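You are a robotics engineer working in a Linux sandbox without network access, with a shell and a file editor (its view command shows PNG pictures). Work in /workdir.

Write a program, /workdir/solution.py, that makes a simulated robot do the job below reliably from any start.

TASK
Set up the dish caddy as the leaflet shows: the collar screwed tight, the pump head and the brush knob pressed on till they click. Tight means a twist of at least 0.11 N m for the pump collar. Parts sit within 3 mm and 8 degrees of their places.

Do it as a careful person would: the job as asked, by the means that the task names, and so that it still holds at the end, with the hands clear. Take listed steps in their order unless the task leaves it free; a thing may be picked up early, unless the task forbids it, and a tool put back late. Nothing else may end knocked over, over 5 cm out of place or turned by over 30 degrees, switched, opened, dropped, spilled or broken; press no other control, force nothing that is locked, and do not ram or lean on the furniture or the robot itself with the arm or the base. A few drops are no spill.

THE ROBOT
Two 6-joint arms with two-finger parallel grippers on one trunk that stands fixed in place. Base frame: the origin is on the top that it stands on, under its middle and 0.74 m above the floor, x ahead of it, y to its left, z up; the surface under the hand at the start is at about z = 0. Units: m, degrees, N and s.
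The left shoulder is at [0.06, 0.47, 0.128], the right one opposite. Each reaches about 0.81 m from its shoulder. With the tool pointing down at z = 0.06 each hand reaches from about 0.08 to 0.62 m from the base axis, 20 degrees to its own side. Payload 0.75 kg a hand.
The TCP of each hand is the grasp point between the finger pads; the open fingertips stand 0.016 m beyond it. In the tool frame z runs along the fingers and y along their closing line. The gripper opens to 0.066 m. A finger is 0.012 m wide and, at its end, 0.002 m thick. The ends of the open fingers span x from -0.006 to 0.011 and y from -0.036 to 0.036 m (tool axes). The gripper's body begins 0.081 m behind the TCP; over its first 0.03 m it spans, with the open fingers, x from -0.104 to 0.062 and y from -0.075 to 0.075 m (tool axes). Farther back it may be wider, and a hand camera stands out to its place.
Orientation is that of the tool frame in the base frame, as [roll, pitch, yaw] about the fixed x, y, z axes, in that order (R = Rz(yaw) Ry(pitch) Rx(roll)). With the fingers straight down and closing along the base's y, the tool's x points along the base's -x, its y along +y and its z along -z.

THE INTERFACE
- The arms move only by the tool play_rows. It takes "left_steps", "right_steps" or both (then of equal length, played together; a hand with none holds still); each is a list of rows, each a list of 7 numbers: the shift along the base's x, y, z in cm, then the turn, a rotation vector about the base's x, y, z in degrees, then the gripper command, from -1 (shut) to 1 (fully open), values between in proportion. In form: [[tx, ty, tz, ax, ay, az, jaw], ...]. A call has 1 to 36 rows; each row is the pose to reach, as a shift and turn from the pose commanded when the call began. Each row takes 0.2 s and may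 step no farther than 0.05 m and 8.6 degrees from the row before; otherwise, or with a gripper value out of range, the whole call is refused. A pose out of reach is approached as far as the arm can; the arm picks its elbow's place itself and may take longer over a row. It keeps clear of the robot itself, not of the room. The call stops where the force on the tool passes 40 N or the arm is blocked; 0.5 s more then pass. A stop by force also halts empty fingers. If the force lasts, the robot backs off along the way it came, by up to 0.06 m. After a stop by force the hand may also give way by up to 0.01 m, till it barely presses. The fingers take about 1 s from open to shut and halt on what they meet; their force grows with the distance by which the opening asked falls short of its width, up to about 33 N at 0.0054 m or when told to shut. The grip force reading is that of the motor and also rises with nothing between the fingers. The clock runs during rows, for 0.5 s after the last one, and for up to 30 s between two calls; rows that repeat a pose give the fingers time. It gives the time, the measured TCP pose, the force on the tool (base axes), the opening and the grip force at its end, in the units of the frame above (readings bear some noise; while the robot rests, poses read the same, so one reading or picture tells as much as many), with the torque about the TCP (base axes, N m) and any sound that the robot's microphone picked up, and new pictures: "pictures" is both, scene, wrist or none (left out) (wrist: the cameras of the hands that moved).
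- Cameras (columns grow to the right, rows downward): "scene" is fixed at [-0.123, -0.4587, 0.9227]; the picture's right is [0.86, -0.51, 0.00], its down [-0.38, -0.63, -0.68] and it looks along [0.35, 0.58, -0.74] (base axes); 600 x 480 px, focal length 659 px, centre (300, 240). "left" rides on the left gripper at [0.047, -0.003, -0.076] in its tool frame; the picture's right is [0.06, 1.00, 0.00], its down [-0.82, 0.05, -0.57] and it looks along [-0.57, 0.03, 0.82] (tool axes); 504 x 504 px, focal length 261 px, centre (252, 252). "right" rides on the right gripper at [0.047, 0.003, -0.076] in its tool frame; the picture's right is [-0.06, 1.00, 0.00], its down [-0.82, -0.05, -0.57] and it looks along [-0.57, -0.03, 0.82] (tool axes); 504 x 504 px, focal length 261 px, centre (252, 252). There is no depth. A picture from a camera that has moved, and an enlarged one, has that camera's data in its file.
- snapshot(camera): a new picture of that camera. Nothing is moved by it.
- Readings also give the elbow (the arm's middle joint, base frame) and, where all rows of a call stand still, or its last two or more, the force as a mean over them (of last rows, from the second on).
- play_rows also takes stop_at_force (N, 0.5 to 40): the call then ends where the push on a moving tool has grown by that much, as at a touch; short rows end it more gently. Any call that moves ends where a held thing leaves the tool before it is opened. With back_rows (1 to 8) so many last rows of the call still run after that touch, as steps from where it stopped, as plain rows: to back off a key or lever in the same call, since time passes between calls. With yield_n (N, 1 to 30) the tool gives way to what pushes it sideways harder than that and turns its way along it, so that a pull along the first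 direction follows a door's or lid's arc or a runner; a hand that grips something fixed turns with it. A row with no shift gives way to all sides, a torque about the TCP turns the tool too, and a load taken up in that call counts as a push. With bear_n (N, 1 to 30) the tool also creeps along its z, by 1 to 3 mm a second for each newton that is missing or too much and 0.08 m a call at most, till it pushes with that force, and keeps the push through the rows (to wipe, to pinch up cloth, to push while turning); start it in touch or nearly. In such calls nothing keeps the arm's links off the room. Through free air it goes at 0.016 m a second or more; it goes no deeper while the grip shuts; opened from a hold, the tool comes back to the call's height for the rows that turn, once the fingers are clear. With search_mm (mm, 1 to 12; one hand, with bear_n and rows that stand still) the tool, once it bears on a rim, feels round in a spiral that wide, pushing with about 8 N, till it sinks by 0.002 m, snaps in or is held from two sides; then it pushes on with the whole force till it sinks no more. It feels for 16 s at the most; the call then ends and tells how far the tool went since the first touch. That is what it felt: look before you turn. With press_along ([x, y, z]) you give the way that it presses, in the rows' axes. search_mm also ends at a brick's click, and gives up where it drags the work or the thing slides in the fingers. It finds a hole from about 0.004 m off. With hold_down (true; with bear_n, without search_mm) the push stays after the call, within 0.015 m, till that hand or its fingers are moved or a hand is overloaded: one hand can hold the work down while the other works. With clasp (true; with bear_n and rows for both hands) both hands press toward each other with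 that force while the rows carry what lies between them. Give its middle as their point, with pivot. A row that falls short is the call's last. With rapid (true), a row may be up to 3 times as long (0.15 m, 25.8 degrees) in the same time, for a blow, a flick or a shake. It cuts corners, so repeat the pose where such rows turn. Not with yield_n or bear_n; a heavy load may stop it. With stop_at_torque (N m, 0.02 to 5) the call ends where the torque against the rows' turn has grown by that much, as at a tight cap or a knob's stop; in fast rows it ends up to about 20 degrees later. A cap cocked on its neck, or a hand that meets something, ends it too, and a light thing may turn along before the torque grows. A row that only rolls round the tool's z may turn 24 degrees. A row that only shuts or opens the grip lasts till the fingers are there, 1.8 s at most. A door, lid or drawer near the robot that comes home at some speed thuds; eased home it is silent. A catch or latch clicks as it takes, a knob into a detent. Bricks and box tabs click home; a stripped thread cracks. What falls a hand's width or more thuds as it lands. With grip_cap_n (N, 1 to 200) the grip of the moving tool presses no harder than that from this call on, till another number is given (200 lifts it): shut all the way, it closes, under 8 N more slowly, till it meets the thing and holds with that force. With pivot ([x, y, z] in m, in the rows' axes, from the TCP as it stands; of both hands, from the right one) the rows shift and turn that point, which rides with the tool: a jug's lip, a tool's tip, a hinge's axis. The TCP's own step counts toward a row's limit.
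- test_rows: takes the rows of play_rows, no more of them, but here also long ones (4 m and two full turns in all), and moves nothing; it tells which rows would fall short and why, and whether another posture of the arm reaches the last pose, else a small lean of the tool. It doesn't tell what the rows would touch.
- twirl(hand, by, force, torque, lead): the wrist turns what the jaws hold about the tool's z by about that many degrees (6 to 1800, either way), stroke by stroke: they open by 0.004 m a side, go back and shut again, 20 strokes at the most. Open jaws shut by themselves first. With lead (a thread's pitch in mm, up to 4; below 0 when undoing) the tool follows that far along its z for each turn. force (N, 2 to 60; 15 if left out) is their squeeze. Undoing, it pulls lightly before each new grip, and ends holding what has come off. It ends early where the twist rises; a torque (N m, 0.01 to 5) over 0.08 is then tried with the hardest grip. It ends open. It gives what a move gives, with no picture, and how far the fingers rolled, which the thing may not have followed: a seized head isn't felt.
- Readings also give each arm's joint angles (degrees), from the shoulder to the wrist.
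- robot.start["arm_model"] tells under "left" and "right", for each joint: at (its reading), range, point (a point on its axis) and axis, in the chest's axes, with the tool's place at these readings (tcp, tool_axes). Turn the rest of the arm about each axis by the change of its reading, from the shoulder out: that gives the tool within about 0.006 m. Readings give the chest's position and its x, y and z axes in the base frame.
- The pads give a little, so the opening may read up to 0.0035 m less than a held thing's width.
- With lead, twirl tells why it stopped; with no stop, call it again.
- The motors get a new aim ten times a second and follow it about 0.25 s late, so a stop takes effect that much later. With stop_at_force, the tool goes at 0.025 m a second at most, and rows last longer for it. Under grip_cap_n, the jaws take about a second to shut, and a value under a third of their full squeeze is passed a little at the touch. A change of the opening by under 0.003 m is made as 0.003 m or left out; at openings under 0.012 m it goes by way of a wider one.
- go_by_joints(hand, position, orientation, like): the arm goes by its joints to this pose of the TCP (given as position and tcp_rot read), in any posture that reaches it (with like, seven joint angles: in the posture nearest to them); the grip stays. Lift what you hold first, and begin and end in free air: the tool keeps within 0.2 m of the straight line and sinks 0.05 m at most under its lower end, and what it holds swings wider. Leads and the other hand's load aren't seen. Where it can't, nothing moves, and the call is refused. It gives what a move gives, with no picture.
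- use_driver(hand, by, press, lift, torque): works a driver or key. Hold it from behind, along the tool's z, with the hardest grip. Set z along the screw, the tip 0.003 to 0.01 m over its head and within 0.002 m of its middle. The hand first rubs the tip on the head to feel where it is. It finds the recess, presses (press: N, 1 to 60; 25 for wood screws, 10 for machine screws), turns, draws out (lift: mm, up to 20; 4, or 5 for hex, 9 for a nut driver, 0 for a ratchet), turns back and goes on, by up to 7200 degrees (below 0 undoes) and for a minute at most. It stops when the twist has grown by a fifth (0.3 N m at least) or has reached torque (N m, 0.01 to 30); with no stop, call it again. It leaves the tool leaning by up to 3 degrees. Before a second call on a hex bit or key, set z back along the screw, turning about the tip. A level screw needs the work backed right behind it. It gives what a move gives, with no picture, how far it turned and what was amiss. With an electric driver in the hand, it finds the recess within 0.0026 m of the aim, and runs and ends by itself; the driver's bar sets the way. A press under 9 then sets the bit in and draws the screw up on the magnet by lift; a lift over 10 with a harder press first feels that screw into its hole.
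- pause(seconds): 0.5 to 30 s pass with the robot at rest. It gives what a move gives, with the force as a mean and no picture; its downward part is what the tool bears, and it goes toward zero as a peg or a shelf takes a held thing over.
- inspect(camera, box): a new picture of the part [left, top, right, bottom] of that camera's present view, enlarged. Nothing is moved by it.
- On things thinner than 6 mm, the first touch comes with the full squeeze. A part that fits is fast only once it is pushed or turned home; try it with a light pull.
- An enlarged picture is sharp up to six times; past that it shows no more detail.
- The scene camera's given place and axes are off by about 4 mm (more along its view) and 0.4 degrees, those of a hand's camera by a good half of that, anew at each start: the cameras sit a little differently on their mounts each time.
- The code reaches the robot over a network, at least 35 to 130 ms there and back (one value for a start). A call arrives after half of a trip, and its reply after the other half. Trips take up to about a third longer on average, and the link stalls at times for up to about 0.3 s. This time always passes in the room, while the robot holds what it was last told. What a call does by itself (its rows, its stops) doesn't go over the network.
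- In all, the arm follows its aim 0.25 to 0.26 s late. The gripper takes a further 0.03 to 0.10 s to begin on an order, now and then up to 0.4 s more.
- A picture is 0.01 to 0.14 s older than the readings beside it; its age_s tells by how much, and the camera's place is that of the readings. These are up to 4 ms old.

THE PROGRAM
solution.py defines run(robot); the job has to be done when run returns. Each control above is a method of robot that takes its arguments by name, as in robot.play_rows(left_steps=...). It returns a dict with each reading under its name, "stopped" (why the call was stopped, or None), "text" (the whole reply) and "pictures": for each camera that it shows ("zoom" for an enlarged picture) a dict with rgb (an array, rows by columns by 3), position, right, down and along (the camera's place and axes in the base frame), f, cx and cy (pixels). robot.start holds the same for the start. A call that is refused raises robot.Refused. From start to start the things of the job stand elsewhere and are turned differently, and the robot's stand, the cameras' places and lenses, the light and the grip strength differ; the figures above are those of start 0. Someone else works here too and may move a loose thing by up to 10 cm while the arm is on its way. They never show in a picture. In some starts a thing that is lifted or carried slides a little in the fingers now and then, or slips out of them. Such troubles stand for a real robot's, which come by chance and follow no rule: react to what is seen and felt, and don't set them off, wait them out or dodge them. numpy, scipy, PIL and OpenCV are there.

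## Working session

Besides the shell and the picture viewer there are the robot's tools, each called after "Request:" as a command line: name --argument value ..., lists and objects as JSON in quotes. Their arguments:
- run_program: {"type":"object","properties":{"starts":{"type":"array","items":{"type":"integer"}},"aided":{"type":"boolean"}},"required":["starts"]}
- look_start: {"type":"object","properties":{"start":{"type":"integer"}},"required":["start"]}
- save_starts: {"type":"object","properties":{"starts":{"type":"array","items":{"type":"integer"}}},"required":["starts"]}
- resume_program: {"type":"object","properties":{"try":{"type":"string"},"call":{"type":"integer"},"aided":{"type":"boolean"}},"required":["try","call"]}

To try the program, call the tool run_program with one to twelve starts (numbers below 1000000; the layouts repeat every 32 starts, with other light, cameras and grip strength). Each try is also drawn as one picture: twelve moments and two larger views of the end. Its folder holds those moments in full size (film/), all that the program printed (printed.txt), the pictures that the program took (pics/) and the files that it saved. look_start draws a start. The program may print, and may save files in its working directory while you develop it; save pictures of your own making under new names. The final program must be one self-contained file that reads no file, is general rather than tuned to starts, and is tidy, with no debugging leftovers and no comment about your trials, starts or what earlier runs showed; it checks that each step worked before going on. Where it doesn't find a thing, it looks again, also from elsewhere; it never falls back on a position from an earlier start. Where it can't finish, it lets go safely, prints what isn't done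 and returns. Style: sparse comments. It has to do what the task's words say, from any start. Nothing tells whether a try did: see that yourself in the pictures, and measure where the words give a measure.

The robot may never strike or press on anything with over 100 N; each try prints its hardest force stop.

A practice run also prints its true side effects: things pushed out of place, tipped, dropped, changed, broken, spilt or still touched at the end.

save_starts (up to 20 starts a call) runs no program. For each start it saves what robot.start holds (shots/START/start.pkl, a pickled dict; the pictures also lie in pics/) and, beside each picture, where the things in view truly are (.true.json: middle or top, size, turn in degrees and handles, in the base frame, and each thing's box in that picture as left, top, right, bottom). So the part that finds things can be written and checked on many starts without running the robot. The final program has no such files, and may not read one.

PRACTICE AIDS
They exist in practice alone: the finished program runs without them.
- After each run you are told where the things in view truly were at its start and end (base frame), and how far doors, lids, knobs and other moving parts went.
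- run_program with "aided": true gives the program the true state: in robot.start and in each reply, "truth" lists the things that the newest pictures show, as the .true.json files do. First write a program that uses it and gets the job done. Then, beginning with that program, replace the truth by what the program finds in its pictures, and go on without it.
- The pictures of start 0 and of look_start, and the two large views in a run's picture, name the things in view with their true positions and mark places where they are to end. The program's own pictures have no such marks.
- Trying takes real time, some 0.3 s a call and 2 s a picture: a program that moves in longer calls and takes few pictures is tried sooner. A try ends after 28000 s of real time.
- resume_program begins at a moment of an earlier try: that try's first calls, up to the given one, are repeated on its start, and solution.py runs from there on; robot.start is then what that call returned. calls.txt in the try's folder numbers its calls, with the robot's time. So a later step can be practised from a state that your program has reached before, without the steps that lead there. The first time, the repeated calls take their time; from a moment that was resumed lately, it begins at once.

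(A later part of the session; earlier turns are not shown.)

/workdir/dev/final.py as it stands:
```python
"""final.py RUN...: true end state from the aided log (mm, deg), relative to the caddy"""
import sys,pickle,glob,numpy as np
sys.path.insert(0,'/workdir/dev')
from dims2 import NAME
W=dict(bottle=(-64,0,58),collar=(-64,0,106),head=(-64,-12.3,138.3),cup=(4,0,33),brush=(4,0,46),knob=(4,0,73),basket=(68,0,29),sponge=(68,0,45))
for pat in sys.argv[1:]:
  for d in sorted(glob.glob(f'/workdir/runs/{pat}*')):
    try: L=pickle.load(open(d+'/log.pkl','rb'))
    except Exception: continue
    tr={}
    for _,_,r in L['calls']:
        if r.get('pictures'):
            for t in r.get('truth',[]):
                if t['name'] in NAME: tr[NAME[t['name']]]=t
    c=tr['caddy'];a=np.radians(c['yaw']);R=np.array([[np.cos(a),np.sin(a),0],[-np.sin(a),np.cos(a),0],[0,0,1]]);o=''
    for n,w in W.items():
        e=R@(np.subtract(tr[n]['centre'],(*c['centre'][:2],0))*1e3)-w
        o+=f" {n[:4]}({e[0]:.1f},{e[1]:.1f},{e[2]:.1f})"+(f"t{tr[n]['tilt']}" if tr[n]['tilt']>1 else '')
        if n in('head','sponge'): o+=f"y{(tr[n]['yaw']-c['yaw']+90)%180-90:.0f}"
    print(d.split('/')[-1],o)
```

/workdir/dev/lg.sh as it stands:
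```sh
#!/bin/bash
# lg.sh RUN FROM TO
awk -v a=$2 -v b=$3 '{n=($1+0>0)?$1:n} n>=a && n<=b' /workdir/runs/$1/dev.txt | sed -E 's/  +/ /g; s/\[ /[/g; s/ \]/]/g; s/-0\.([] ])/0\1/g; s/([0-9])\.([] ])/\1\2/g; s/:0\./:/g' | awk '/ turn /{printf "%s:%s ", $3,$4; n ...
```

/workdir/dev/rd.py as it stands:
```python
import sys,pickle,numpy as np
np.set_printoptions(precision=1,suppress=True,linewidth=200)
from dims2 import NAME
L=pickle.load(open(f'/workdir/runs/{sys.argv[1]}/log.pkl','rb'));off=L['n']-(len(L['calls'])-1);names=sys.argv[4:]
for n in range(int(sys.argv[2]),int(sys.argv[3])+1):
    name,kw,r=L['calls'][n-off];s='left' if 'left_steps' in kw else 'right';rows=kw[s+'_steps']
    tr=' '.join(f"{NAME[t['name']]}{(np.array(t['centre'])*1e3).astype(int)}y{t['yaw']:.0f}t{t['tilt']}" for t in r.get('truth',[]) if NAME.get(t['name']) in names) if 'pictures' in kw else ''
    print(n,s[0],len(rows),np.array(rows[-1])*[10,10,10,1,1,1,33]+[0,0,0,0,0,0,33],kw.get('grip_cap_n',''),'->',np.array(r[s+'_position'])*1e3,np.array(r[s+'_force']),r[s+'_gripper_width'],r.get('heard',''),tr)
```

Request:
run_program --starts '[103,105,106,107,109,110,111,112,113,114,115,116]' --aided true

```text
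start 103: the program ran to its end; ended at 11 s after 2 calls; force stops 0; side effects: none; picture: runs/019_start103/film.png
truly, at the start (base frame, m): stoneware caddy middle [0.384, 0.202, 0.017], turned 160.0 degrees; amber soap bottle middle [0.445, 0.36, 0.052], turned -91.0 degrees; soap pump middle [0.296, 0.37, 0.068], turned -100.0 degrees; drip cup middle [0.181, 0.243, 0.013], turned -102.0 degrees; pot brush middle [0.342, 0.05, 0.023], turned -149.0 degrees; sponge basket middle [0.371, -0.057, 0.023], turned -99.0 degrees; dry orange sponge middle [0.114, 0.144, 0.036], turned 101.0 degrees; pump collar middle [0.211, 0.363, 0.008], turned 90.0 degrees; pump head middle [0.137, 0.34, 0.009], turned -87.0 degrees; brush knob middle [0.413, 0.07, 0.014], turned 149.0 degrees; bean hopper middle [0.265, -0.115, 0.017], turned -90.0 degrees; knurled grind nut middle [0.35, -0.12, 0.005], turned -90.0 degrees; burr shaft middle [0.415, -0.13, 0.052], turned -90.0 degrees; mill case middle [0.365, -0.24, 0.037], turned -90.0 degrees; grounds drawer middle [0.245, -0.242, 0.018], turned 0.0 degrees; wooden pump holder middle [0.296, 0.37, 0.023], turned -100.0 degrees
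truly, at the end (base frame, m): stoneware caddy middle [0.384, 0.202, 0.017], turned 160.0 degrees; amber soap bottle middle [0.445, 0.36, 0.052], turned -91.0 degrees; soap pump middle [0.296, 0.37, 0.068], turned -100.0 degrees; drip cup middle [0.181, 0.243, 0.013], turned -102.0 degrees; pot brush middle [0.342, 0.05, 0.023], turned -149.0 degrees; sponge basket middle [0.371, -0.057, 0.023], turned -99.0 degrees; dry orange sponge middle [0.114, 0.144, 0.036], turned 101.0 degrees; pump collar middle [0.211, 0.363, 0.008], turned 90.0 degrees; pump head middle [0.137, 0.34, 0.009], turned -87.0 degrees; brush knob middle [0.413, 0.07, 0.014], turned 149.0 degrees; wooden pump holder middle [0.296, 0.37, 0.023], turned -100.0 degrees; coffee mill leaflet middle [0.614, -0.24, 0.133], turned -90.0 degrees; mill case middle [0.365, -0.24, 0.037], turned -90.0 degrees; burr shaft middle [0.415, -0.13, 0.052], turned -90.0 degrees; knurled grind nut middle [0.35, -0.12, 0.005], turned -90.0 degrees; burr ring middle [0.405, -0.365, 0.012], turned -90.0 degrees
1 Stopped: stopped in row 34 (right hand): the arm was blocked; the commanded pose is now the measured one
2 Not done: bottle, pump, collar, head, cup, brush, knob, basket, sponge

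start 105: the program ran to its end; ended at 639 s after 373 calls; force stops 0; side effects: none; picture: runs/019_start105/film.png
truly, at the start (base frame, m): stoneware caddy middle [0.293, 0.155, 0.017], turned -90.0 degrees; amber soap bottle middle [0.375, 0.352, 0.052], turned 108.0 degrees; soap pump middle [0.179, 0.348, 0.068], turned -75.0 degrees; drip cup middle [0.083, 0.149, 0.013], turned 176.0 degrees; pot brush middle [0.388, 0.159, 0.023], turned -132.0 degrees; sponge basket middle [0.178, -0.078, 0.023], turned -97.0 degrees; dry orange sponge middle [0.148, 0.05, 0.036], turned 78.0 degrees; pump collar middle [0.181, 0.137, 0.008], turned -170.0 degrees; pump head middle [0.297, 0.294, 0.009], turned 59.0 degrees; brush knob middle [0.215, -0.017, 0.014], turned -92.0 degrees; burr ring middle [0.355, -0.415, 0.012], turned -90.0 degrees; mill case middle [0.315, -0.29, 0.037], turned -90.0 degrees; mill crank middle [0.205, -0.427, 0.019], turned -90.0 degrees; coffee mill leaflet middle [0.564, -0.29, 0.133], turned -90.0 degrees; wooden pump holder middle [0.18, 0.348, 0.023], turned -75.0 degrees; grounds drawer middle [0.195, -0.292, 0.018], turned 0.0 degrees
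truly, at the end (base frame, m): stoneware caddy middle [0.293, 0.155, 0.017], turned -90.0 degrees; amber soap bottle middle [0.293, 0.218, 0.058], turned 90.0 degrees; drip cup middle [0.293, 0.15, 0.033], turned -148.0 degrees; pot brush middle [0.294, 0.15, 0.046], turned -138.0 degrees; sponge basket middle [0.294, 0.086, 0.029], turned -90.0 degrees; dry orange sponge middle [0.295, 0.086, 0.045], turned 91.0 degrees; pump collar middle [0.293, 0.218, 0.106], turned -151.0 degrees; pump head middle [0.281, 0.218, 0.138], turned -89.0 degrees; brush knob middle [0.294, 0.15, 0.073], turned -163.0 degrees; burr ring middle [0.355, -0.415, 0.012], turned -90.0 degrees; shaft bridge middle [0.275, -0.42, 0.008], turned -90.0 degrees; mill crank middle [0.205, -0.427, 0.019], turned -90.0 degrees; mill case middle [0.315, -0.29, 0.037], turned -90.0 degrees; wooden pump holder middle [0.18, 0.348, 0.023], turned -75.0 degrees; coarse strainer middle [0.25, 0.67, 0.019], turned -90.0 degrees; coffee mill leaflet middle [0.564, -0.29, 0.133], turned -90.0 degrees
373 The caddy is set up.

start 106: the program ran to its end; ended at 1047 s after 505 calls; force stops 0; side effects: none; picture: runs/019_start106/film.png
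truly, at the start (base frame, m): stoneware caddy middle [0.39, 0.177, 0.017], turned -107.0 degrees; amber soap bottle middle [0.369, 0.44, 0.052], turned -98.0 degrees; soap pump middle [0.319, 0.344, 0.068], turned -94.0 degrees; drip cup middle [0.226, 0.273, 0.013], turned -49.0 degrees; pot brush middle [0.154, 0.175, 0.023], turned -94.0 degrees; sponge basket middle [0.261, 0.148, 0.023], turned 153.0 degrees; dry orange sponge middle [0.222, 0.043, 0.036], turned 60.0 degrees; pump collar middle [0.234, 0.372, 0.008], turned 166.0 degrees; pump head middle [0.384, -0.037, 0.009], turned -94.0 degrees; brush knob middle [0.249, -0.034, 0.014], turned 172.0 degrees; burr ring middle [0.405, -0.365, 0.012], turned -90.0 degrees; shaft bridge middle [0.325, -0.37, 0.008], turned -90.0 degrees; mill crank middle [0.255, -0.377, 0.019], turned -90.0 degrees; mill case middle [0.365, -0.24, 0.037], turned -90.0 degrees; wooden pump holder middle [0.319, 0.344, 0.023], turned -94.0 degrees; coffee mill leaflet middle [0.614, -0.24, 0.133], turned -90.0 degrees
truly, at the end (base frame, m): stoneware caddy middle [0.39, 0.178, 0.017], turned -106.0 degrees; amber soap bottle middle [0.408, 0.239, 0.058], turned -107.0 degrees; drip cup middle [0.389, 0.174, 0.033], turned -76.0 degrees; pot brush middle [0.388, 0.174, 0.046], turned -85.0 degrees; sponge basket middle [0.22, 0.167, 0.019], turned -25.0 degrees; dry orange sponge middle [0.222, 0.043, 0.036], turned 60.0 degrees; pump collar middle [0.408, 0.239, 0.106], turned 154.0 degrees; pump head middle [0.396, 0.242, 0.138], turned -104.0 degrees; brush knob middle [0.388, 0.174, 0.073], turned 24.0 degrees; mill crank middle [0.255, -0.377, 0.019], turned -90.0 degrees; wooden pump holder middle [0.32, 0.344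, 0.023], turned -94.0 degrees; shaft bridge middle [0.325, -0.37, 0.008], turned -90.0 degrees; burr ring middle [0.405, -0.365, 0.012], turned -90.0 degrees; mill case middle [0.365, -0.24, 0.037], turned -90.0 degrees; grounds drawer middle [0.245, -0.242, 0.018], turned 0.0 degrees; coffee mill leaflet middle [0.614, -0.24, 0.133], turned -90.0 degrees
374 basket: stopped in row 4 (left hand): the held thing left the tool; the commanded pose is now the measured one
391 basket: stopped in row 9 (left hand): the held thing left the tool; the commanded pose is now the measured one
419 basket: it doesn't show clearly
446 basket: it doesn't show clearly
473 basket: it doesn't show clearly
500 basket: it doesn't show clearly
503 Stopped: the basket could not be fitted
505 Not done: basket, sponge

start 107: the program ran to its end; ended at 643 s after 362 calls; force stops 0; side effects: none; picture: runs/019_start107/film.png
truly, at the start (base frame, m): stoneware caddy middle [0.346, 0.226, 0.017], turned -94.0 degrees; amber soap bottle middle [0.442, 0.427, 0.052], turned -27.0 degrees; soap pump middle [0.326, 0.398, 0.068], turned -104.0 degrees; drip cup middle [0.243, 0.312, 0.013], turned 96.0 degrees; pot brush middle [0.256, 0.071, 0.023], turned 39.0 degrees; sponge basket middle [0.398, 0.005, 0.023], turned 51.0 degrees; dry orange sponge middle [0.448, 0.174, 0.036], turned 167.0 degrees; pump collar middle [0.321, 0.53, 0.008], turned -59.0 degrees; pump head middle [0.17, 0.057, 0.009], turned -148.0 degrees; brush knob middle [0.203, -0.021, 0.014], turned 17.0 degrees; burr ring middle [0.405, -0.365, 0.012], turned -90.0 degrees; shaft bridge middle [0.325, -0.37, 0.008], turned -90.0 degrees; mill case middle [0.365, -0.24, 0.037], turned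 -90.0 degrees; wooden pump holder middle [0.326, 0.398, 0.023], turned -104.0 degrees; coffee mill leaflet middle [0.614, -0.24, 0.133], turned -90.0 degrees; grounds drawer middle [0.245, -0.242, 0.018], turned 0.0 degrees
truly, at the end (base frame, m): stoneware caddy middle [0.347, 0.225, 0.017], turned -94.0 degrees; amber soap bottle middle [0.352, 0.288, 0.058], turned -94.0 degrees; soap pump middle [0.352, 0.289, 0.079], turned -121.0 degrees; drip cup middle [0.347, 0.221, 0.033], turned -172.0 degrees; pot brush middle [0.347, 0.22, 0.046], turned 36.0 degrees; sponge basket middle [0.343, 0.157, 0.029], turned 86.0 degrees; dry orange sponge middle [0.344, 0.157, 0.045], turned -94.0 degrees; pump collar middle [0.352, 0.288, 0.106], turned -27.0 degrees; pump head middle [0.339, 0.29, 0.138], turned -93.0 degrees; brush knob middle [0.347, 0.22, 0.073], turned -103.0 degrees; wooden pump holder middle [0.327, 0.398, 0.023], turned -104.0 degrees; mill crank middle [0.255, -0.377, 0.019], turned -90.0 degrees; shaft bridge middle [0.325, -0.37, 0.008], turned -90.0 degrees; burr ring middle [0.405, -0.365, 0.012], turned -90.0 degrees; mill case middle [0.365, -0.24, 0.037], turned -90.0 degrees; coarse strainer middle [0.3, 0.72, 0.019], turned -90.0 degrees
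362 The caddy is set up.

start 109: the program ran to its end; ended at 729 s after 399 calls; force stops 0; side effects: none; picture: runs/019_start109/film.png
truly, at the start (base frame, m): stoneware caddy middle [0.301, 0.098, 0.017], turned 83.0 degrees; amber soap bottle middle [0.027, 0.302, 0.052], turned -110.0 degrees; soap pump middle [0.226, 0.325, 0.068], turned -71.0 degrees; drip cup middle [0.32, 0.28, 0.013], turned -19.0 degrees; pot brush middle [0.058, 0.119, 0.023], turned -112.0 degrees; sponge basket middle [0.1, -0.047, 0.023], turned -8.0 degrees; dry orange sponge middle [0.4, 0.208, 0.036], turned 164.0 degrees; pump collar middle [0.178, 0.181, 0.008], turned -126.0 degrees; pump head middle [0.219, 0.26, 0.009], turned -79.0 degrees; brush knob middle [0.282, -0.049, 0.014], turned -165.0 degrees; burr ring middle [0.355, -0.415, 0.012], turned -90.0 degrees; shaft bridge middle [0.275, -0.42, 0.008], turned -90.0 degrees; mill case middle [0.315, -0.29, 0.037], turned -90.0 degrees; mill crank middle [0.205, -0.427, 0.019], turned -90.0 degrees; coffee mill leaflet middle [0.564, -0.29, 0.133], turned -90.0 degrees; wooden pump holder middle [0.226, 0.325, 0.023], turned -71.0 degrees
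truly, at the end (base frame, m): stoneware caddy middle [0.301, 0.097, 0.017], turned 83.0 degrees; amber soap bottle middle [0.294, 0.034, 0.058], turned -97.0 degrees; drip cup middle [0.302, 0.101, 0.033], turned 64.0 degrees; pot brush middle [0.302, 0.1, 0.046], turned 21.0 degrees; sponge basket middle [0.31, 0.165, 0.029], turned 83.0 degrees; dry orange sponge middle [0.31, 0.165, 0.045], turned -97.0 degrees; pump collar middle [0.294, 0.034, 0.106], turned -125.0 degrees; pump head middle [0.306, 0.033, 0.138], turned 86.0 degrees; brush knob middle [0.302, 0.1, 0.073], turned 160.0 degrees; burr ring middle [0.355, -0.415, 0.012], turned -90.0 degrees; shaft bridge middle [0.275, -0.42, 0.008], turned -90.0 degrees; mill crank middle [0.205, -0.427, 0.019], turned -90.0 degrees; mill case middle [0.315, -0.29, 0.037], turned -90.0 degrees; wooden pump holder middle [0.226, 0.325, 0.023], turned -71.0 degrees; coarse strainer middle [0.25, 0.67, 0.019], turned -90.0 degrees; coffee mill leaflet middle [0.564, -0.29, 0.133], turned -90.0 degrees
399 The caddy is set up.

start 110: the program ran to its end; ended at 861 s after 474 calls; force stops 0; side effects: none; picture: runs/019_start110/film.png
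truly, at the start (base frame, m): stoneware caddy middle [0.23, 0.156, 0.017], turned -3.0 degrees; amber soap bottle middle [0.307, 0.055, 0.052], turned 9.0 degrees; soap pump middle [0.399, 0.315, 0.068], turned -83.0 degrees; drip cup middle [0.045, 0.174, 0.013], turned 77.0 degrees; pot brush middle [0.108, -0.096, 0.023], turned 178.0 degrees; sponge basket middle [0.126, 0.035, 0.023], turned 34.0 degrees; dry orange sponge middle [0.268, -0.064, 0.036], turned 64.0 degrees; pump collar middle [0.309, 0.432, 0.008], turned -96.0 degrees; pump head middle [0.158, 0.329, 0.009], turned -41.0 degrees; brush knob middle [0.33, 0.351, 0.014], turned 53.0 degrees; burr ring middle [0.355, -0.415, 0.012], turned -90.0 degrees; mill case middle [0.315, -0.29, 0.037], turned -90.0 degrees; wooden pump holder middle [0.399, 0.315, 0.023], turned -83.0 degrees; coffee mill leaflet middle [0.564, -0.29, 0.133], turned -90.0 degrees; grounds drawer middle [0.195, -0.292, 0.018], turned 0.0 degrees; burr shaft middle [0.365, -0.18, 0.052], turned -90.0 degrees
truly, at the end (base frame, m): stoneware caddy middle [0.23, 0.156, 0.017], turned -3.0 degrees; amber soap bottle middle [0.167, 0.159, 0.058], turned -3.0 degrees; soap pump middle [0.167, 0.159, 0.079], turned -140.0 degrees; drip cup middle [0.045, 0.174, 0.013], turned 77.0 degrees; pot brush middle [0.108, -0.096, 0.023], turned 178.0 degrees; sponge basket middle [0.126, 0.035, 0.023], turned 34.0 degrees; dry orange sponge middle [0.268, -0.064, 0.036], turned 64.0 degrees; pump collar middle [0.167, 0.159, 0.106], turned -157.0 degrees; pump head middle [0.158, 0.329, 0.009], turned -41.0 degrees; brush knob middle [0.33, 0.351, 0.014], turned 53.0 degrees; burr ring middle [0.355, -0.415, 0.012], turned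 -90.0 degrees; shaft bridge middle [0.275, -0.42, 0.008], turned -90.0 degrees; mill case middle [0.315, -0.29, 0.037], turned -90.0 degrees; wooden pump holder middle [0.398, 0.315, 0.023], turned -83.0 degrees; coffee mill leaflet middle [0.564, -0.29, 0.133], turned -90.0 degrees; grounds drawer middle [0.195, -0.292, 0.018], turned 0.0 degrees
115 pump: it doesn't sit right
155 pump: it doesn't sit right
200 pump: it doesn't sit right
239 pump: it doesn't sit right
389 head: the grip missed it
405 head: the grip missed it
421 head: the grip missed it
437 head: the grip missed it
453 head: the grip missed it
469 head: the grip missed it
472 Stopped: the head could not be fitted
474 Not done: head, cup, brush, knob, basket, sponge

start 111: the program ran to its end; ended at 676 s after 364 calls; force stops 0; side effects: none; picture: runs/019_start111/film.png
truly, at the start (base frame, m): stoneware caddy middle [0.294, 0.225, 0.017], turned -88.0 degrees; amber soap bottle middle [0.341, 0.378, 0.052], turned -142.0 degrees; soap pump middle [0.262, 0.401, 0.068], turned -93.0 degrees; drip cup middle [0.04, 0.112, 0.013], turned 101.0 degrees; pot brush middle [0.27, 0.002, 0.023], turned 141.0 degrees; sponge basket middle [0.411, 0.14, 0.023], turned -85.0 degrees; dry orange sponge middle [0.177, 0.149, 0.036], turned 75.0 degrees; pump collar middle [0.15, 0.373, 0.008], turned -6.0 degrees; pump head middle [0.25, 0.078, 0.009], turned 27.0 degrees; brush knob middle [0.396, -0.021, 0.014], turned -43.0 degrees; burr ring middle [0.355, -0.365, 0.012], turned -90.0 degrees; wooden pump holder middle [0.262, 0.401, 0.023], turned -93.0 degrees; mill case middle [0.315, -0.24, 0.037], turned -90.0 degrees; coffee mill leaflet middle [0.564, -0.24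, 0.133], turned -90.0 degrees; dish caddy leaflet middle [0.564, 0.21, 0.133], turned -90.0 degrees; grounds drawer middle [0.195, -0.242, 0.018], turned 0.0 degrees
truly, at the end (base frame, m): stoneware caddy middle [0.294, 0.224, 0.017], turned -88.0 degrees; amber soap bottle middle [0.293, 0.288, 0.058], turned -178.0 degrees; drip cup middle [0.295, 0.22, 0.033], turned 6.0 degrees; pot brush middle [0.295, 0.219, 0.046], turned 50.0 degrees; sponge basket middle [0.296, 0.156, 0.029], turned 92.0 degrees; dry orange sponge middle [0.298, 0.156, 0.045], turned 92.0 degrees; pump collar middle [0.293, 0.288, 0.106], turned -5.0 degrees; pump head middle [0.28, 0.287, 0.138], turned -88.0 degrees; brush knob middle [0.295, 0.219, 0.073], turned -176.0 degrees; wooden pump holder middle [0.263, 0.4, 0.023], turned -93.0 degrees; burr ring middle [0.355, -0.365, 0.012], turned -90.0 degrees; shaft bridge middle [0.275, -0.37, 0.008], turned -90.0 degrees; mill case middle [0.315, -0.24, 0.037], turned -90.0 degrees; coarse strainer middle [0.25, 0.72, 0.019], turned -90.0 degrees; coffee mill leaflet middle [0.564, -0.24, 0.133], turned -90.0 degrees; grounds drawer middle [0.195, -0.242, 0.018], turned 0.0 degrees
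364 The caddy is set up.

start 112: the program ran to its end; ended at 653 s after 375 calls; force stops 0; side effects: none; picture: runs/019_start112/film.png
truly, at the start (base frame, m): stoneware caddy middle [0.299, 0.169, 0.017], turned -85.0 degrees; amber soap bottle middle [0.406, 0.184, 0.052], turned -30.0 degrees; soap pump middle [0.258, 0.371, 0.068], turned -126.0 degrees; drip cup middle [0.111, 0.139, 0.013], turned -120.0 degrees; pot brush middle [0.095, 0.277, 0.023], turned 113.0 degrees; sponge basket middle [0.278, 0.03, 0.023], turned -88.0 degrees; dry orange sponge middle [0.337, -0.041, 0.036], turned -89.0 degrees; pump collar middle [0.403, 0.388, 0.008], turned -11.0 degrees; pump head middle [0.406, 0.317, 0.009], turned 119.0 degrees; brush knob middle [0.136, -0.026, 0.014], turned -66.0 degrees; burr ring middle [0.355, -0.415, 0.012], turned -90.0 degrees; shaft bridge middle [0.275, -0.42, 0.008], turned -90.0 degrees; mill case middle [0.315, -0.29, 0.037], turned -90.0 degrees; wooden pump holder middle [0.258, 0.371, 0.023], turned -126.0 degrees; mill crank middle [0.205, -0.427, 0.019], turned -90.0 degrees; coffee mill leaflet middle [0.564, -0.29, 0.133], turned -90.0 degrees
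truly, at the end (base frame, m): stoneware caddy middle [0.299, 0.169, 0.017], turned -85.0 degrees; amber soap bottle middle [0.295, 0.232, 0.058], turned 5.0 degrees; drip cup middle [0.3, 0.164, 0.033], turned -89.0 degrees; pot brush middle [0.3, 0.164, 0.046], turned 160.0 degrees; sponge basket middle [0.306, 0.1, 0.029], turned -85.0 degrees; dry orange sponge middle [0.307, 0.1, 0.045], turned -85.0 degrees; pump collar middle [0.295, 0.232, 0.106], turned 29.0 degrees; pump head middle [0.282, 0.23, 0.138], turned -85.0 degrees; brush knob middle [0.3, 0.164, 0.073], turned -166.0 degrees; burr ring middle [0.355, -0.415, 0.012], turned -90.0 degrees; shaft bridge middle [0.275, -0.42, 0.008], turned -90.0 degrees; wooden pump holder middle [0.256, 0.372, 0.023], turned -126.0 degrees; mill crank middle [0.205, -0.427, 0.019], turned -90.0 degrees; mill case middle [0.315, -0.29, 0.037], turned -90.0 degrees; coarse strainer middle [0.25, 0.67, 0.019], turned -90.0 degrees; coffee mill leaflet middle [0.564, -0.29, 0.133], turned -90.0 degrees
375 The caddy is set up.

start 113: the program ran to its end; ended at 828 s after 443 calls; force stops 0; side effects: none; picture: runs/019_start113/film.png
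truly, at the start (base frame, m): stoneware caddy middle [0.364, 0.206, 0.017], turned -89.0 degrees; amber soap bottle middle [0.456, 0.217, 0.052], turned -93.0 degrees; soap pump middle [0.437, 0.387, 0.068], turned -81.0 degrees; drip cup middle [0.202, -0.012, 0.013], turned -18.0 degrees; pot brush middle [0.236, 0.267, 0.023], turned -87.0 degrees; sponge basket middle [0.416, -0.035, 0.023], turned -61.0 degrees; dry orange sponge middle [0.369, -0.111, 0.036], turned -107.0 degrees; pump collar middle [0.38, 0.035, 0.008], turned 170.0 degrees; pump head middle [0.234, 0.174, 0.009], turned -129.0 degrees; brush knob middle [0.158, 0.161, 0.014], turned -117.0 degrees; burr ring middle [0.405, -0.415, 0.012], turned -90.0 degrees; shaft bridge middle [0.325, -0.42, 0.008], turned -90.0 degrees; mill case middle [0.365, -0.29, 0.037], turned -90.0 degrees; wooden pump holder middle [0.437, 0.387, 0.023], turned -81.0 degrees; coffee mill leaflet middle [0.614, -0.29, 0.133], turned -90.0 degrees; grounds drawer middle [0.245, -0.292, 0.018], turned 0.0 degrees
truly, at the end (base frame, m): stoneware caddy middle [0.364, 0.205, 0.017], turned -90.0 degrees; amber soap bottle middle [0.365, 0.268, 0.058], turned 0.0 degrees; soap pump middle [0.365, 0.269, 0.079], turned -109.0 degrees; drip cup middle [0.364, 0.201, 0.033], turned -146.0 degrees; pot brush middle [0.364, 0.201, 0.046], turned -20.0 degrees; sponge basket middle [0.366, 0.137, 0.029], turned 90.0 degrees; dry orange sponge middle [0.367, 0.137, 0.045], turned 90.0 degrees; pump collar middle [0.365, 0.268, 0.106], turned -176.0 degrees; pump head middle [0.352, 0.268, 0.138], turned -88.0 degrees; brush knob middle [0.364, 0.201, 0.073], turned -97.0 degrees; shaft bridge middle [0.325, -0.42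, 0.008], turned -90.0 degrees; mill crank middle [0.255, -0.427, 0.019], turned -90.0 degrees; burr ring middle [0.405, -0.415, 0.012], turned -90.0 degrees; mill case middle [0.365, -0.29, 0.037], turned -90.0 degrees; wooden pump holder middle [0.438, 0.386, 0.023], turned -81.0 degrees; grounds drawer middle [0.245, -0.292, 0.018], turned 0.0 degrees
338 basket: out of reach
403 sponge: out of reach
443 The caddy is set up.

start 114: the program ran to its end; ended at 672 s after 389 calls; force stops 0; side effects: none; picture: runs/019_start114/film.png
truly, at the start (base frame, m): stoneware caddy middle [0.404, 0.138, 0.017], turned -111.0 degrees; amber soap bottle middle [0.346, 0.434, 0.052], turned -36.0 degrees; soap pump middle [0.335, 0.331, 0.068], turned -115.0 degrees; drip cup middle [0.256, 0.451, 0.013], turned 108.0 degrees; pot brush middle [0.299, -0.016, 0.023], turned 117.0 degrees; sponge basket middle [0.148, 0.028, 0.023], turned 176.0 degrees; dry orange sponge middle [0.427, -0.015, 0.036], turned 73.0 degrees; pump collar middle [0.106, 0.223, 0.008], turned -112.0 degrees; pump head middle [0.234, 0.17, 0.009], turned -65.0 degrees; brush knob middle [0.274, 0.101, 0.014], turned -30.0 degrees; bean hopper middle [0.265, -0.115, 0.017], turned -90.0 degrees; knurled grind nut middle [0.35, -0.12, 0.005], turned -90.0 degrees; wooden pump holder middle [0.335, 0.331, 0.023], turned -115.0 degrees; burr shaft middle [0.415, -0.13, 0.052], turned -90.0 degrees; mill case middle [0.365, -0.24, 0.037], turned -90.0 degrees; grounds drawer middle [0.245, -0.242, 0.018], turned 0.0 degrees
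truly, at the end (base frame, m): stoneware caddy middle [0.404, 0.137, 0.017], turned -112.0 degrees; amber soap bottle middle [0.428, 0.198, 0.058], turned -22.0 degrees; soap pump middle [0.428, 0.198, 0.079], turned -137.0 degrees; drip cup middle [0.403, 0.133, 0.033], turned 37.0 degrees; pot brush middle [0.403, 0.133, 0.046], turned -25.0 degrees; sponge basket middle [0.379, 0.074, 0.029], turned -112.0 degrees; dry orange sponge middle [0.38, 0.074, 0.045], turned 68.0 degrees; pump collar middle [0.428, 0.198, 0.106], turned -71.0 degrees; pump head middle [0.416, 0.202, 0.139], turned -109.0 degrees; brush knob middle [0.403, 0.133, 0.073], turned -42.0 degrees; mill crank middle [0.255, -0.377, 0.019], turned -90.0 degrees; wooden pump holder middle [0.335, 0.331, 0.023], turned -114.0 degrees; shaft bridge middle [0.325, -0.37, 0.008], turned -90.0 degrees; burr ring middle [0.405, -0.365, 0.012], turned -90.0 degrees; mill case middle [0.365, -0.24, 0.037], turned -90.0 degrees; coarse strainer middle [0.3, 0.72, 0.019], turned -90.0 degrees
389 The caddy is set up.

start 115: the program ran to its end; ended at 848 s after 472 calls; force stops 0; side effects: none; picture: runs/019_start115/film.png
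truly, at the start (base frame, m): stoneware caddy middle [0.363, 0.219, 0.017], turned -80.0 degrees; amber soap bottle middle [0.236, 0.298, 0.052], turned 135.0 degrees; soap pump middle [0.2, 0.379, 0.068], turned -128.0 degrees; drip cup middle [0.14, 0.053, 0.013], turned 36.0 degrees; pot brush middle [0.254, 0.05, 0.023], turned 51.0 degrees; sponge basket middle [0.357, 0.054, 0.023], turned -66.0 degrees; dry orange sponge middle [0.472, 0.152, 0.036], turned 160.0 degrees; pump collar middle [0.394, 0.433, 0.008], turned 122.0 degrees; pump head middle [0.271, 0.411, 0.009], turned 161.0 degrees; brush knob middle [0.432, 0.051, 0.014], turned -2.0 degrees; burr ring middle [0.405, -0.365, 0.012], turned -90.0 degrees; shaft bridge middle [0.325, -0.37, 0.008], turned -90.0 degrees; mill case middle [0.365, -0.24, 0.037], turned -90.0 degrees; coffee mill leaflet middle [0.614, -0.24, 0.133], turned -90.0 degrees; grounds drawer middle [0.245, -0.242, 0.018], turned 0.0 degrees; wooden pump holder middle [0.2, 0.379, 0.023], turned -128.0 degrees
truly, at the end (base frame, m): stoneware caddy middle [0.375, 0.22, 0.017], turned -76.0 degrees; amber soap bottle middle [0.359, 0.282, 0.058], turned 105.0 degrees; soap pump middle [0.359, 0.282, 0.079], turned -128.0 degrees; drip cup middle [0.375, 0.216, 0.033], turned 28.0 degrees; pot brush middle [0.374, 0.217, 0.046], turned 52.0 degrees; sponge basket middle [0.392, 0.155, 0.029], turned -76.0 degrees; dry orange sponge middle [0.393, 0.155, 0.045], turned -76.0 degrees; pump collar middle [0.359, 0.282, 0.106], turned 89.0 degrees; pump head middle [0.347, 0.279, 0.138], turned -75.0 degrees; brush knob middle [0.374, 0.217, 0.073], turned 146.0 degrees; mill crank middle [0.255, -0.377, 0.019], turned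 -90.0 degrees; shaft bridge middle [0.325, -0.37, 0.008], turned -90.0 degrees; burr ring middle [0.405, -0.365, 0.012], turned -90.0 degrees; wooden pump holder middle [0.2, 0.379, 0.023], turned -128.0 degrees; mill case middle [0.365, -0.24, 0.037], turned -90.0 degrees; grounds drawer middle [0.245, -0.242, 0.018], turned 0.0 degrees
423 sponge: out of reach
472 The caddy is set up.

start 116: the program ran to its end; ended at 691 s after 379 calls; force stops 0; side effects: none; picture: runs/019_start116/film.png
truly, at the start (base frame, m): stoneware caddy middle [0.305, 0.16, 0.017], turned -90.0 degrees; amber soap bottle middle [0.206, 0.277, 0.052], turned -92.0 degrees; soap pump middle [0.354, 0.379, 0.068], turned -79.0 degrees; drip cup middle [0.323, 0.471, 0.013], turned 88.0 degrees; pot brush middle [0.353, -0.012, 0.023], turned 23.0 degrees; sponge basket middle [0.097, 0.021, 0.023], turned 10.0 degrees; dry orange sponge middle [0.229, -0.015, 0.036], turned -19.0 degrees; pump collar middle [0.172, 0.377, 0.008], turned -96.0 degrees; pump head middle [0.416, 0.13, 0.009], turned -137.0 degrees; brush knob middle [0.166, 0.189, 0.014], turned 42.0 degrees; bean hopper middle [0.215, -0.165, 0.017], turned -90.0 degrees; knurled grind nut middle [0.3, -0.17, 0.005], turned -90.0 degrees; burr shaft middle [0.365, -0.18, 0.052], turned -90.0 degrees; mill case middle [0.315, -0.29, 0.037], turned -90.0 degrees; dish caddy leaflet middle [0.564, 0.16, 0.133], turned -90.0 degrees; wooden pump holder middle [0.354, 0.379, 0.023], turned -79.0 degrees
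truly, at the end (base frame, m): stoneware caddy middle [0.305, 0.159, 0.017], turned -90.0 degrees; amber soap bottle middle [0.306, 0.223, 0.058], turned -90.0 degrees; drip cup middle [0.306, 0.155, 0.033], turned 28.0 degrees; pot brush middle [0.305, 0.156, 0.046], turned -128.0 degrees; sponge basket middle [0.306, 0.091, 0.029], turned 90.0 degrees; dry orange sponge middle [0.307, 0.091, 0.045], turned 90.0 degrees; pump collar middle [0.306, 0.223, 0.106], turned -106.0 degrees; pump head middle [0.293, 0.222, 0.138], turned -89.0 degrees; brush knob middle [0.305, 0.156, 0.073], turned 83.0 degrees; wooden pump holder middle [0.354, 0.378, 0.023], turned -79.0 degrees; burr ring middle [0.355, -0.415, 0.012], turned -90.0 degrees; shaft bridge middle [0.275, -0.42, 0.008], turned -90.0 degrees; mill crank middle [0.205, -0.427, 0.019], turned -90.0 degrees; mill case middle [0.315, -0.29, 0.037], turned -90.0 degrees; coffee mill leaflet middle [0.564, -0.29, 0.133], turned -90.0 degrees; grounds drawer middle [0.195, -0.292, 0.018], turned 0.0 degrees
379 The caddy is set up.
```

```bash
cd /workdir; cp -r src tmp/src_v3; python3 dev/final.py 019 | grep -v "103\|110" | sed -E 's/-0\.0/0/g; s/,0\.0\)/)/g' | cut -c5-200; cd dev; python3 rd.py 019_start103 1 2; cd ..;  bash dev/lg.sh 019_start110 100 116; bash dev/lg.sh 019_start110 374 390; bash dev/lg.sh 019_start113 325 345 | grep -v look; bash dev/lg.sh 019_start115 395 430 | grep -v "look\|down"
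```

```text
start105  bott(1.0,0.0) coll(1.0,0.0) head(1.0,0.3,-0.3)t2y1 cup(1.0,0) brus(1.0,1.0) knob(1.0,1.0) bask(1.0,1.0) spon(1.0,2.0)y1
start106  bott(0.4,0.5) coll(0.4,0.5) head(0.8,0.4,-0.3)y2 cup(0.1,0.1) brus(0.4,-0.8) knob(0.4,-0.8) bask(-10.6,-160.4,-10.0)t90 spon(108.1,-124.3,-9.0)y-14
start107  bott(0.8,0.6) coll(0.8,0.6) head(-0.3,-0.2,-0.3)t2y1 cup(0,0.3) brus(1.0,0.3) knob(1.0,0.3) bask(0.1,0.8) spon(0.0,1.8)y0
start109  bott(0.6,-0.7) coll(0.6,-0.7) head(1.1,-0.5,-0.3)y3 cup(0.1,-0.5) brus(-0.9,-0.6) knob(-0.9,-0.6) bask(0.6,-0.6) spon(0.6,-0.6)y0
start111  bott(0.0,1.2) coll(0.0,1.2) head(0.5,0.5,-0.3)y0 cup(0.0,0.9) brus(1.0,0.8) knob(1.0,0.8) bask(0.0,-0.4) spon(0.1,1.6)y0
start112  bott(0.9,1.5) coll(0.9,1.5) head(1.8,0.7,-0.3)y0 cup(1.1,0.6) brus(1.1,0.6) knob(1.1,0.6) bask(1.3,1.0) spon(1.4,2.0)y0
start113  bott(1.0,1.0) coll(1.0,1.0) head(1.0,0.3,-0.3)y2 cup(0,0) brus(0,0) knob(0,0) bask(0,2.0) spon(0,3.0)y0
start114  bott(-1.5,-0.6) coll(-1.5,-0.6) head(-0.8,-0.9,0.7)t2y3 cup(0.1,0.6) brus(0.1,0.6) knob(0.1,0.6) bask(-0.2,0.4) spon(-0.6,1.3)y0
start115  bott(0,-0.5) coll(0,-0.5) head(0,-0.6,-0.3)y1 cup(-0.1,-1.0) brus(-1.3,-1.7) knob(-1.3,-1.7) bask(-0.8,0.8) spon(-0.6,1.7)y0
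start116  bott(0.0,1.0) coll(0.0,0.0) head(1.0,0.3,-0.3)y1 cup(0.0,1.0) brus(-1.0,0) knob(-1.0,0) bask(0.0,1.0) spon(0.0,2.0)y0
1 r 34 [  35.4 -477.4   86.5    1.    -0.9   -0.1   66. ]  -> [ 448.  -181.6  335.1] [-7.4 -6.9 -8.2] 0.0661  
2 l 10 [ 59.5  67.2 -56.5  -0.1   0.9  -0.   66. ]  -> [331.4 469.8 297.1] [-1.3 -0.1  3.8] 0.0661  
100 down 16.0 [-0.6 1.2 -0.5] [0.9 -1.1 6.7]
101 down 6.0 [-0.3 0.7 0.2] [1.4 -0.6 5.1]
102 down 0.0 [-0.2 0.9 -0.9] [1.9 -0.5 6.1]
103 down -3.0 [-0.3 -0.3 0.3] [-1.7 4.5 1.7]
104 down -6.0 [0 -1.4 1.3] [0.5 -2.1 11.1]
105 down -9.0 [0.5 -3 3.4] [1.3 -5.9 19.8]
106 look caddy:73 pump:58 bottle:57 cup:76 [0 0.1 0.2 -0.1 0 0] held err [0.3 -4.7 -3.1] tilt 1.1/0
106 slide 77 [2.3 -0.2 -3.4 0 1.6 0]
106 rests at -5.6 0.1
108 opened 43.7 aside 0.1
110 look caddy:74 pump:41 bottle:54 basket:52 cup:49 [0 -0.1 0.6 -0.1 -0.1 0] 
110 sits? pump 41 57 [-0.1 0.2 0.1 -0.2 -0.5 0]
112 look caddy:80 head:62 pump:24 bottle:66 basket:72 [-0.2 0.2 0.2 0 0.1 0] 
112 sits? pump 25 44 [0 0 0 0 0 0]
115 look caddy:82 head:73 pump:41 bottle:69 basket:83 cup:37 [-0.3 0.3 0.3 0 0 0] 
115 sits? pump 43 48 [-0.1 0.1 0.1 0 -0.3 0]
pump: it doesn't sit right
726:9 732:35 378 look caddy:78 collar:75 pump:39 bottle:66 basket:69 [0 -0.1 0.2 -0.1 0.1 0] 
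378 sits? collar 77 77 [0.1 0.1 0.1 0.3 0.1 -0.1]
378 plan head [0.9 290 290 0]
381 look head:66 collar:89 bottle:72 [0.6 -0.8 0.5 0 -0.1 0.1] 
389 gripped 0.0 22.7
head: the grip missed it
326 slide 64 [0 0 0.1 -0.1 0 0]
328 offer 4.0 [-0.2 0.4 0.1]
329 down -1.0 [0.2 0.2 0.9] [-1.1 -7 3.3]
330 down -4.0 [0.5 1.6 3.5] [2 10.9 11.6]
331 slide 62 [0 0 0.1 0.1 0 0]
331 rests at -0.5 -0.6
333 opened 65.4 aside 0.1
336 plan basket [0.6 90 90 0]
338 found basket 66 [178.6 62.7]
basket: out of reach
341 off centre brush 0.6
341 plan basket [0.6 270 90 0]
401 slide 76 [0 0 0 0 0 0]
401 rests at 3.3 3.7
406 offer 0.5 [-0.3 -1 2.5]
411 offer 0.5 [-0.5 -1.1 2.4]
416 offer 0.5 [-0.4 -0.9 2.5]
421 offer 0.5 [0.1 -0.5 2.2]
423 opened 21.1 aside 0.1
sponge: out of reach
426 off centre brush 0.4
426 plan sponge [0.5 90 270 0]
428 found caddy 32 [356.7 261]
428 plan sponge [0.4 270 90 0]
```

```bash
cd /workdir && bash dev/lg.sh 019_start115 385 450 | cut -c1-140 | grep -v "^4[34][0-9] down"; cd dev; python3 rd.py 019_start115 420 426 caddy sponge;  python3 rd.py 019_start113 331 339 basket; python3 rd.py 019_start110 381 389 head;  cd ..; python3 dev/draw.py 019_start110 110 112 381
```

```text
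390 look caddy:73 sponge:82 knob:89 bottle:80 basket:40 [0.1 0 0 0.1 -0.2 0.1] held err [-1.1 -1 1] tilt 2.6/3
390 offer 47.0 [5.1 -0.6 2.1]
392 look caddy:74 sponge:86 knob:90 bottle:72 basket:33 [-0.1 0 0.1 0.1 -0.1 0.1] held err [-1.4 0 0.5] tilt 0.8/1
392 offer 47.0 [-0.1 0.2 0.5]
393 down 42.0 [-1.4 1.6 -1.2] [16.3 -9.1 -1.7]
394 down 39.0 [-1 2.5 -2.7] [14.9 -9.4 -1.1]
395 down 29.0 [-1.9 1.1 -1.9] [3.2 -1.5 4.3]
396 down 19.0 [-0.4 0.3 1.3] [2.2 -3 6.4]
397 down 9.0 [-0.6 -0.1 3] [1.6 -1.9 8.3]
398 down 6.0 [1.1 -1.1 1.9] [3.8 -3.3 6.5]
399 down 0.0 [-0.3 0.3 3.5] [1 -1 8.5]
400 down -3.0 [-0.2 -0.2 6.3] [-2 0.7 9.9]
401 look caddy:73 sponge:76 cup:21 knob:86 brush:62 basket:67 [0.1 0 -0.2 0 0 0.1] held err [-0.4 -0.2 1.6] tilt 0.6/1
401 slide 76 [0 0 0 0 0 0]
401 rests at 3.3 3.7
406 look caddy:71 sponge:75 cup:29 knob:85 brush:58 basket:67 [0.2 0 -0.2 0 0 0.1] held err [-0.6 -0.2 1.9] tilt 0.3/0
406 offer 0.5 [-0.3 -1 2.5]
411 look caddy:62 sponge:77 cup:27 knob:85 brush:59 basket:64 [0.2 0 -0.2 0 0 0.1] held err [-0.7 -0.3 1.9] tilt 0.3/0
411 offer 0.5 [-0.5 -1.1 2.4]
416 look caddy:64 sponge:79 cup:25 knob:82 brush:64 basket:65 [0.4 0 -0.3 0 0 0.1] held err [0.5 -0.2 2] tilt 0.1/0
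416 offer 0.5 [-0.4 -0.9 2.5]
421 look caddy:71 sponge:80 cup:22 knob:84 brush:67 basket:67 [0.3 0 -0.2 0 0 0] held err [-0.3 -0.8 1.6] tilt 0.3/1
421 offer 0.5 [0.1 -0.5 2.2]
423 opened 21.1 aside 0.1
sponge: out of reach
426 off centre brush 0.4
426 plan sponge [0.5 90 270 0]
428 look caddy:09 sponge:34 cup:18 knob:16 brush:20 basket:29 [0.1 0.1 1.3 0 0 0] 
428 found caddy 32 [356.7 261]
428 look caddy:57 collar:09 cup:36 knob:12 brush:33 bottle:22 [0 0 1.3 0.1 0.1 0] 
428 plan sponge [0.4 270 90 0]
430 look caddy:31 sponge:14 cup:24 knob:16 brush:36 bottle:40 basket:14 [0.3 -0.2 0.3 -0.1 0.1 0] 
435 found caddy 35 [370.2 217.2]
435 plan sponge [0.5 90 270 0]
438 look caddy:77 sponge:38 cup:37 knob:77 brush:80 bottle:29 basket:75 [-0.1 0.4 0.7 0.1 -0.1 0] 
446 gripped 19.2 4.0
447 look caddy:80 sponge:58 cup:68 knob:62 brush:72 basket:78 [0 0 0.2 0.1 0 0] held err [-4.8 -0.8 4.3] tilt 1.7/1
447 in hand [1.9 -0.4 -1 -0.8 -2.3 0]
450 look caddy:84 sponge:48 cup:66 knob:76 brush:67 bottle:78 basket:74 [0 0 0.2 0.1 0.1 0] held err [-3.7 -0.5 2.8] tilt 2.4/1
450 slide 80 [-1.4 -0.2 2 0.8 -1.7 -0.4]
420 l 3 [-0.2 -0.1 -0.7  0.   0.1 -0.1  0. ]  -> [386.3 152.9  56.7] [-10.8   5.7  14.1] 0.018  
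421 l 1 [0. 0. 0. 0. 0. 0. 0.]  -> [386.4 152.9  56.7] [-10.3   4.1  13.7] 0.018  caddy[364 218  17]y-80t0 sponge[375 151  46]y-80t1
422 l 2 [ 0.  -1.1  8.  -0.4 -0.8  0.2  0. ]  -> [386.7 153.   56.9] [-13.6   6.2   6.7] 0.018  
423 l 2 [ 0.  0.  0.  0.  0.  0. 60.] 200 -> [387.1 153.3  57.8] [ 0.8 -0.7  9.6] 0.0211  
424 l 2 [ 0.  0.  0.  0.  0.  0. 35.] 200 -> [387.3 153.4  58.1] [ 1.6 -1.5 10.8] 0.022  
425 l 5 [24.   5.9 14.   0.7  0.4  0.2 35. ]  -> [406.1 156.7  64. ] [-25.6   8.9  -1.1] 0.0285  
426 r 2 [ 0.  -0.9 -1.1 -0.1 -0.4 -0.  66. ]  -> [ 327.  -470.3  303. ] [7.7 0.3 7.9] 0.066  
331 r 1 [0. 0. 0. 0. 0. 0. 0.]  -> [176.6  72.1  45.2] [2.4 8.  9.3] 0.0375  basket[183  63  23]y17t1
332 r 2 [ 1.9  1.5 12.8  1.5  0.   0.1  0. ]  -> [176.6  72.1  45.3] [ 0.4  4.6 -1.2] 0.0375  
333 r 2 [ 0.  0.  0.  0.  0.  0. 66.] 200 -> [176.9  71.9  45.3] [0.7 4.5 0.3] 0.0654  
334 r 7 [-2.  -1.  56.1  1.3 -0.1 -0.3 66. ]  -> [175.8  69.3  86.3] [-0.5 -3.4 -7.9] 0.0654  
335 r 36 [ 176.5 -520.2  207.     3.4    2.3 -101.    66. ]  -> [ 356.7 -444.3  316.5] [11.   2.1  8.9] 0.0654  
336 r 7 [-19.1 -27.2  -5.7   0.1   1.   -7.2  66. ]  -> [ 337.5 -472.1  312.6] [8.2 1.1 6.4] 0.0654  
337 l 30 [-145.8 -413.9 -223.4    1.5    2.   -74.8   62. ]  -> [182.6  60.5  86. ] [ 0.  -0.7  5.2] 0.0617  
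338 l 1 [ 0.  0.  0.  0.  0.  0. 62.]  -> [182.5  60.6  85.8] [ 0.3 -1.2  5.2] 0.0617  basket[183  63  23]y17t0
339 l 2 [ 0.  0.  0.  0.  0.  0. 66.] 200 -> [182.6  59.9  85.5] [ 0.7 -1.1  4.4] 0.0657  
381 l 1 [ 0.  0.  0.  0.  0.  0. 45.]  -> [159.2 338.   65.3] [-0.4  1.6  6.3] 0.044  head[158 329   9]y-41t0
382 l 5 [  1.1   0.8 -20.4   0.9  -0.4   0.3  45. ]  -> [159.8 338.   44.6] [0.6 1.9 7.1] 0.044  
383 l 5 [  1.    1.2 -24.5   0.4  -0.4   0.3  45. ]  -> [159.4 338.7  39.7] [0.  1.4 8.3] 0.044  
384 l 4 [ 0.3  0.4 -5.8  0.2 -0.2  0.  45. ]  -> [157.7 340.3  39.3] [ 2.6 -6.6  2.8] 0.044  
385 l 4 [-3.8  4.6 -5.3  1.4  0.9 -0.1 45. ]  -> [151.4 346.   41.1] [ 1.9 -0.9 -1.7] 0.0437  
386 l 6 [-3.1  3.9 -3.   0.9  0.5 -0.1 45. ]  -> [149.5 347.   42.2] [ 6.2 -4.7 -7.3] 0.0437  
387 l 3 [-9.6  6.9 24.4  1.2  2.6  0.  45. ]  -> [139.4 354.8  66.9] [  1.5  -6.  -10.8] 0.0437  
388 l 2 [0. 0. 0. 0. 0. 0. 0.] 60 -> [138.4 355.2  67.7] [ 1.6 -4.2 -8.2] 0.0  
389 l 2 [0. 0. 0. 0. 0. 0. 0.]  -> [138.6 355.1  67.9] [ 1.6 -4.  -8.4] 0.0  
```

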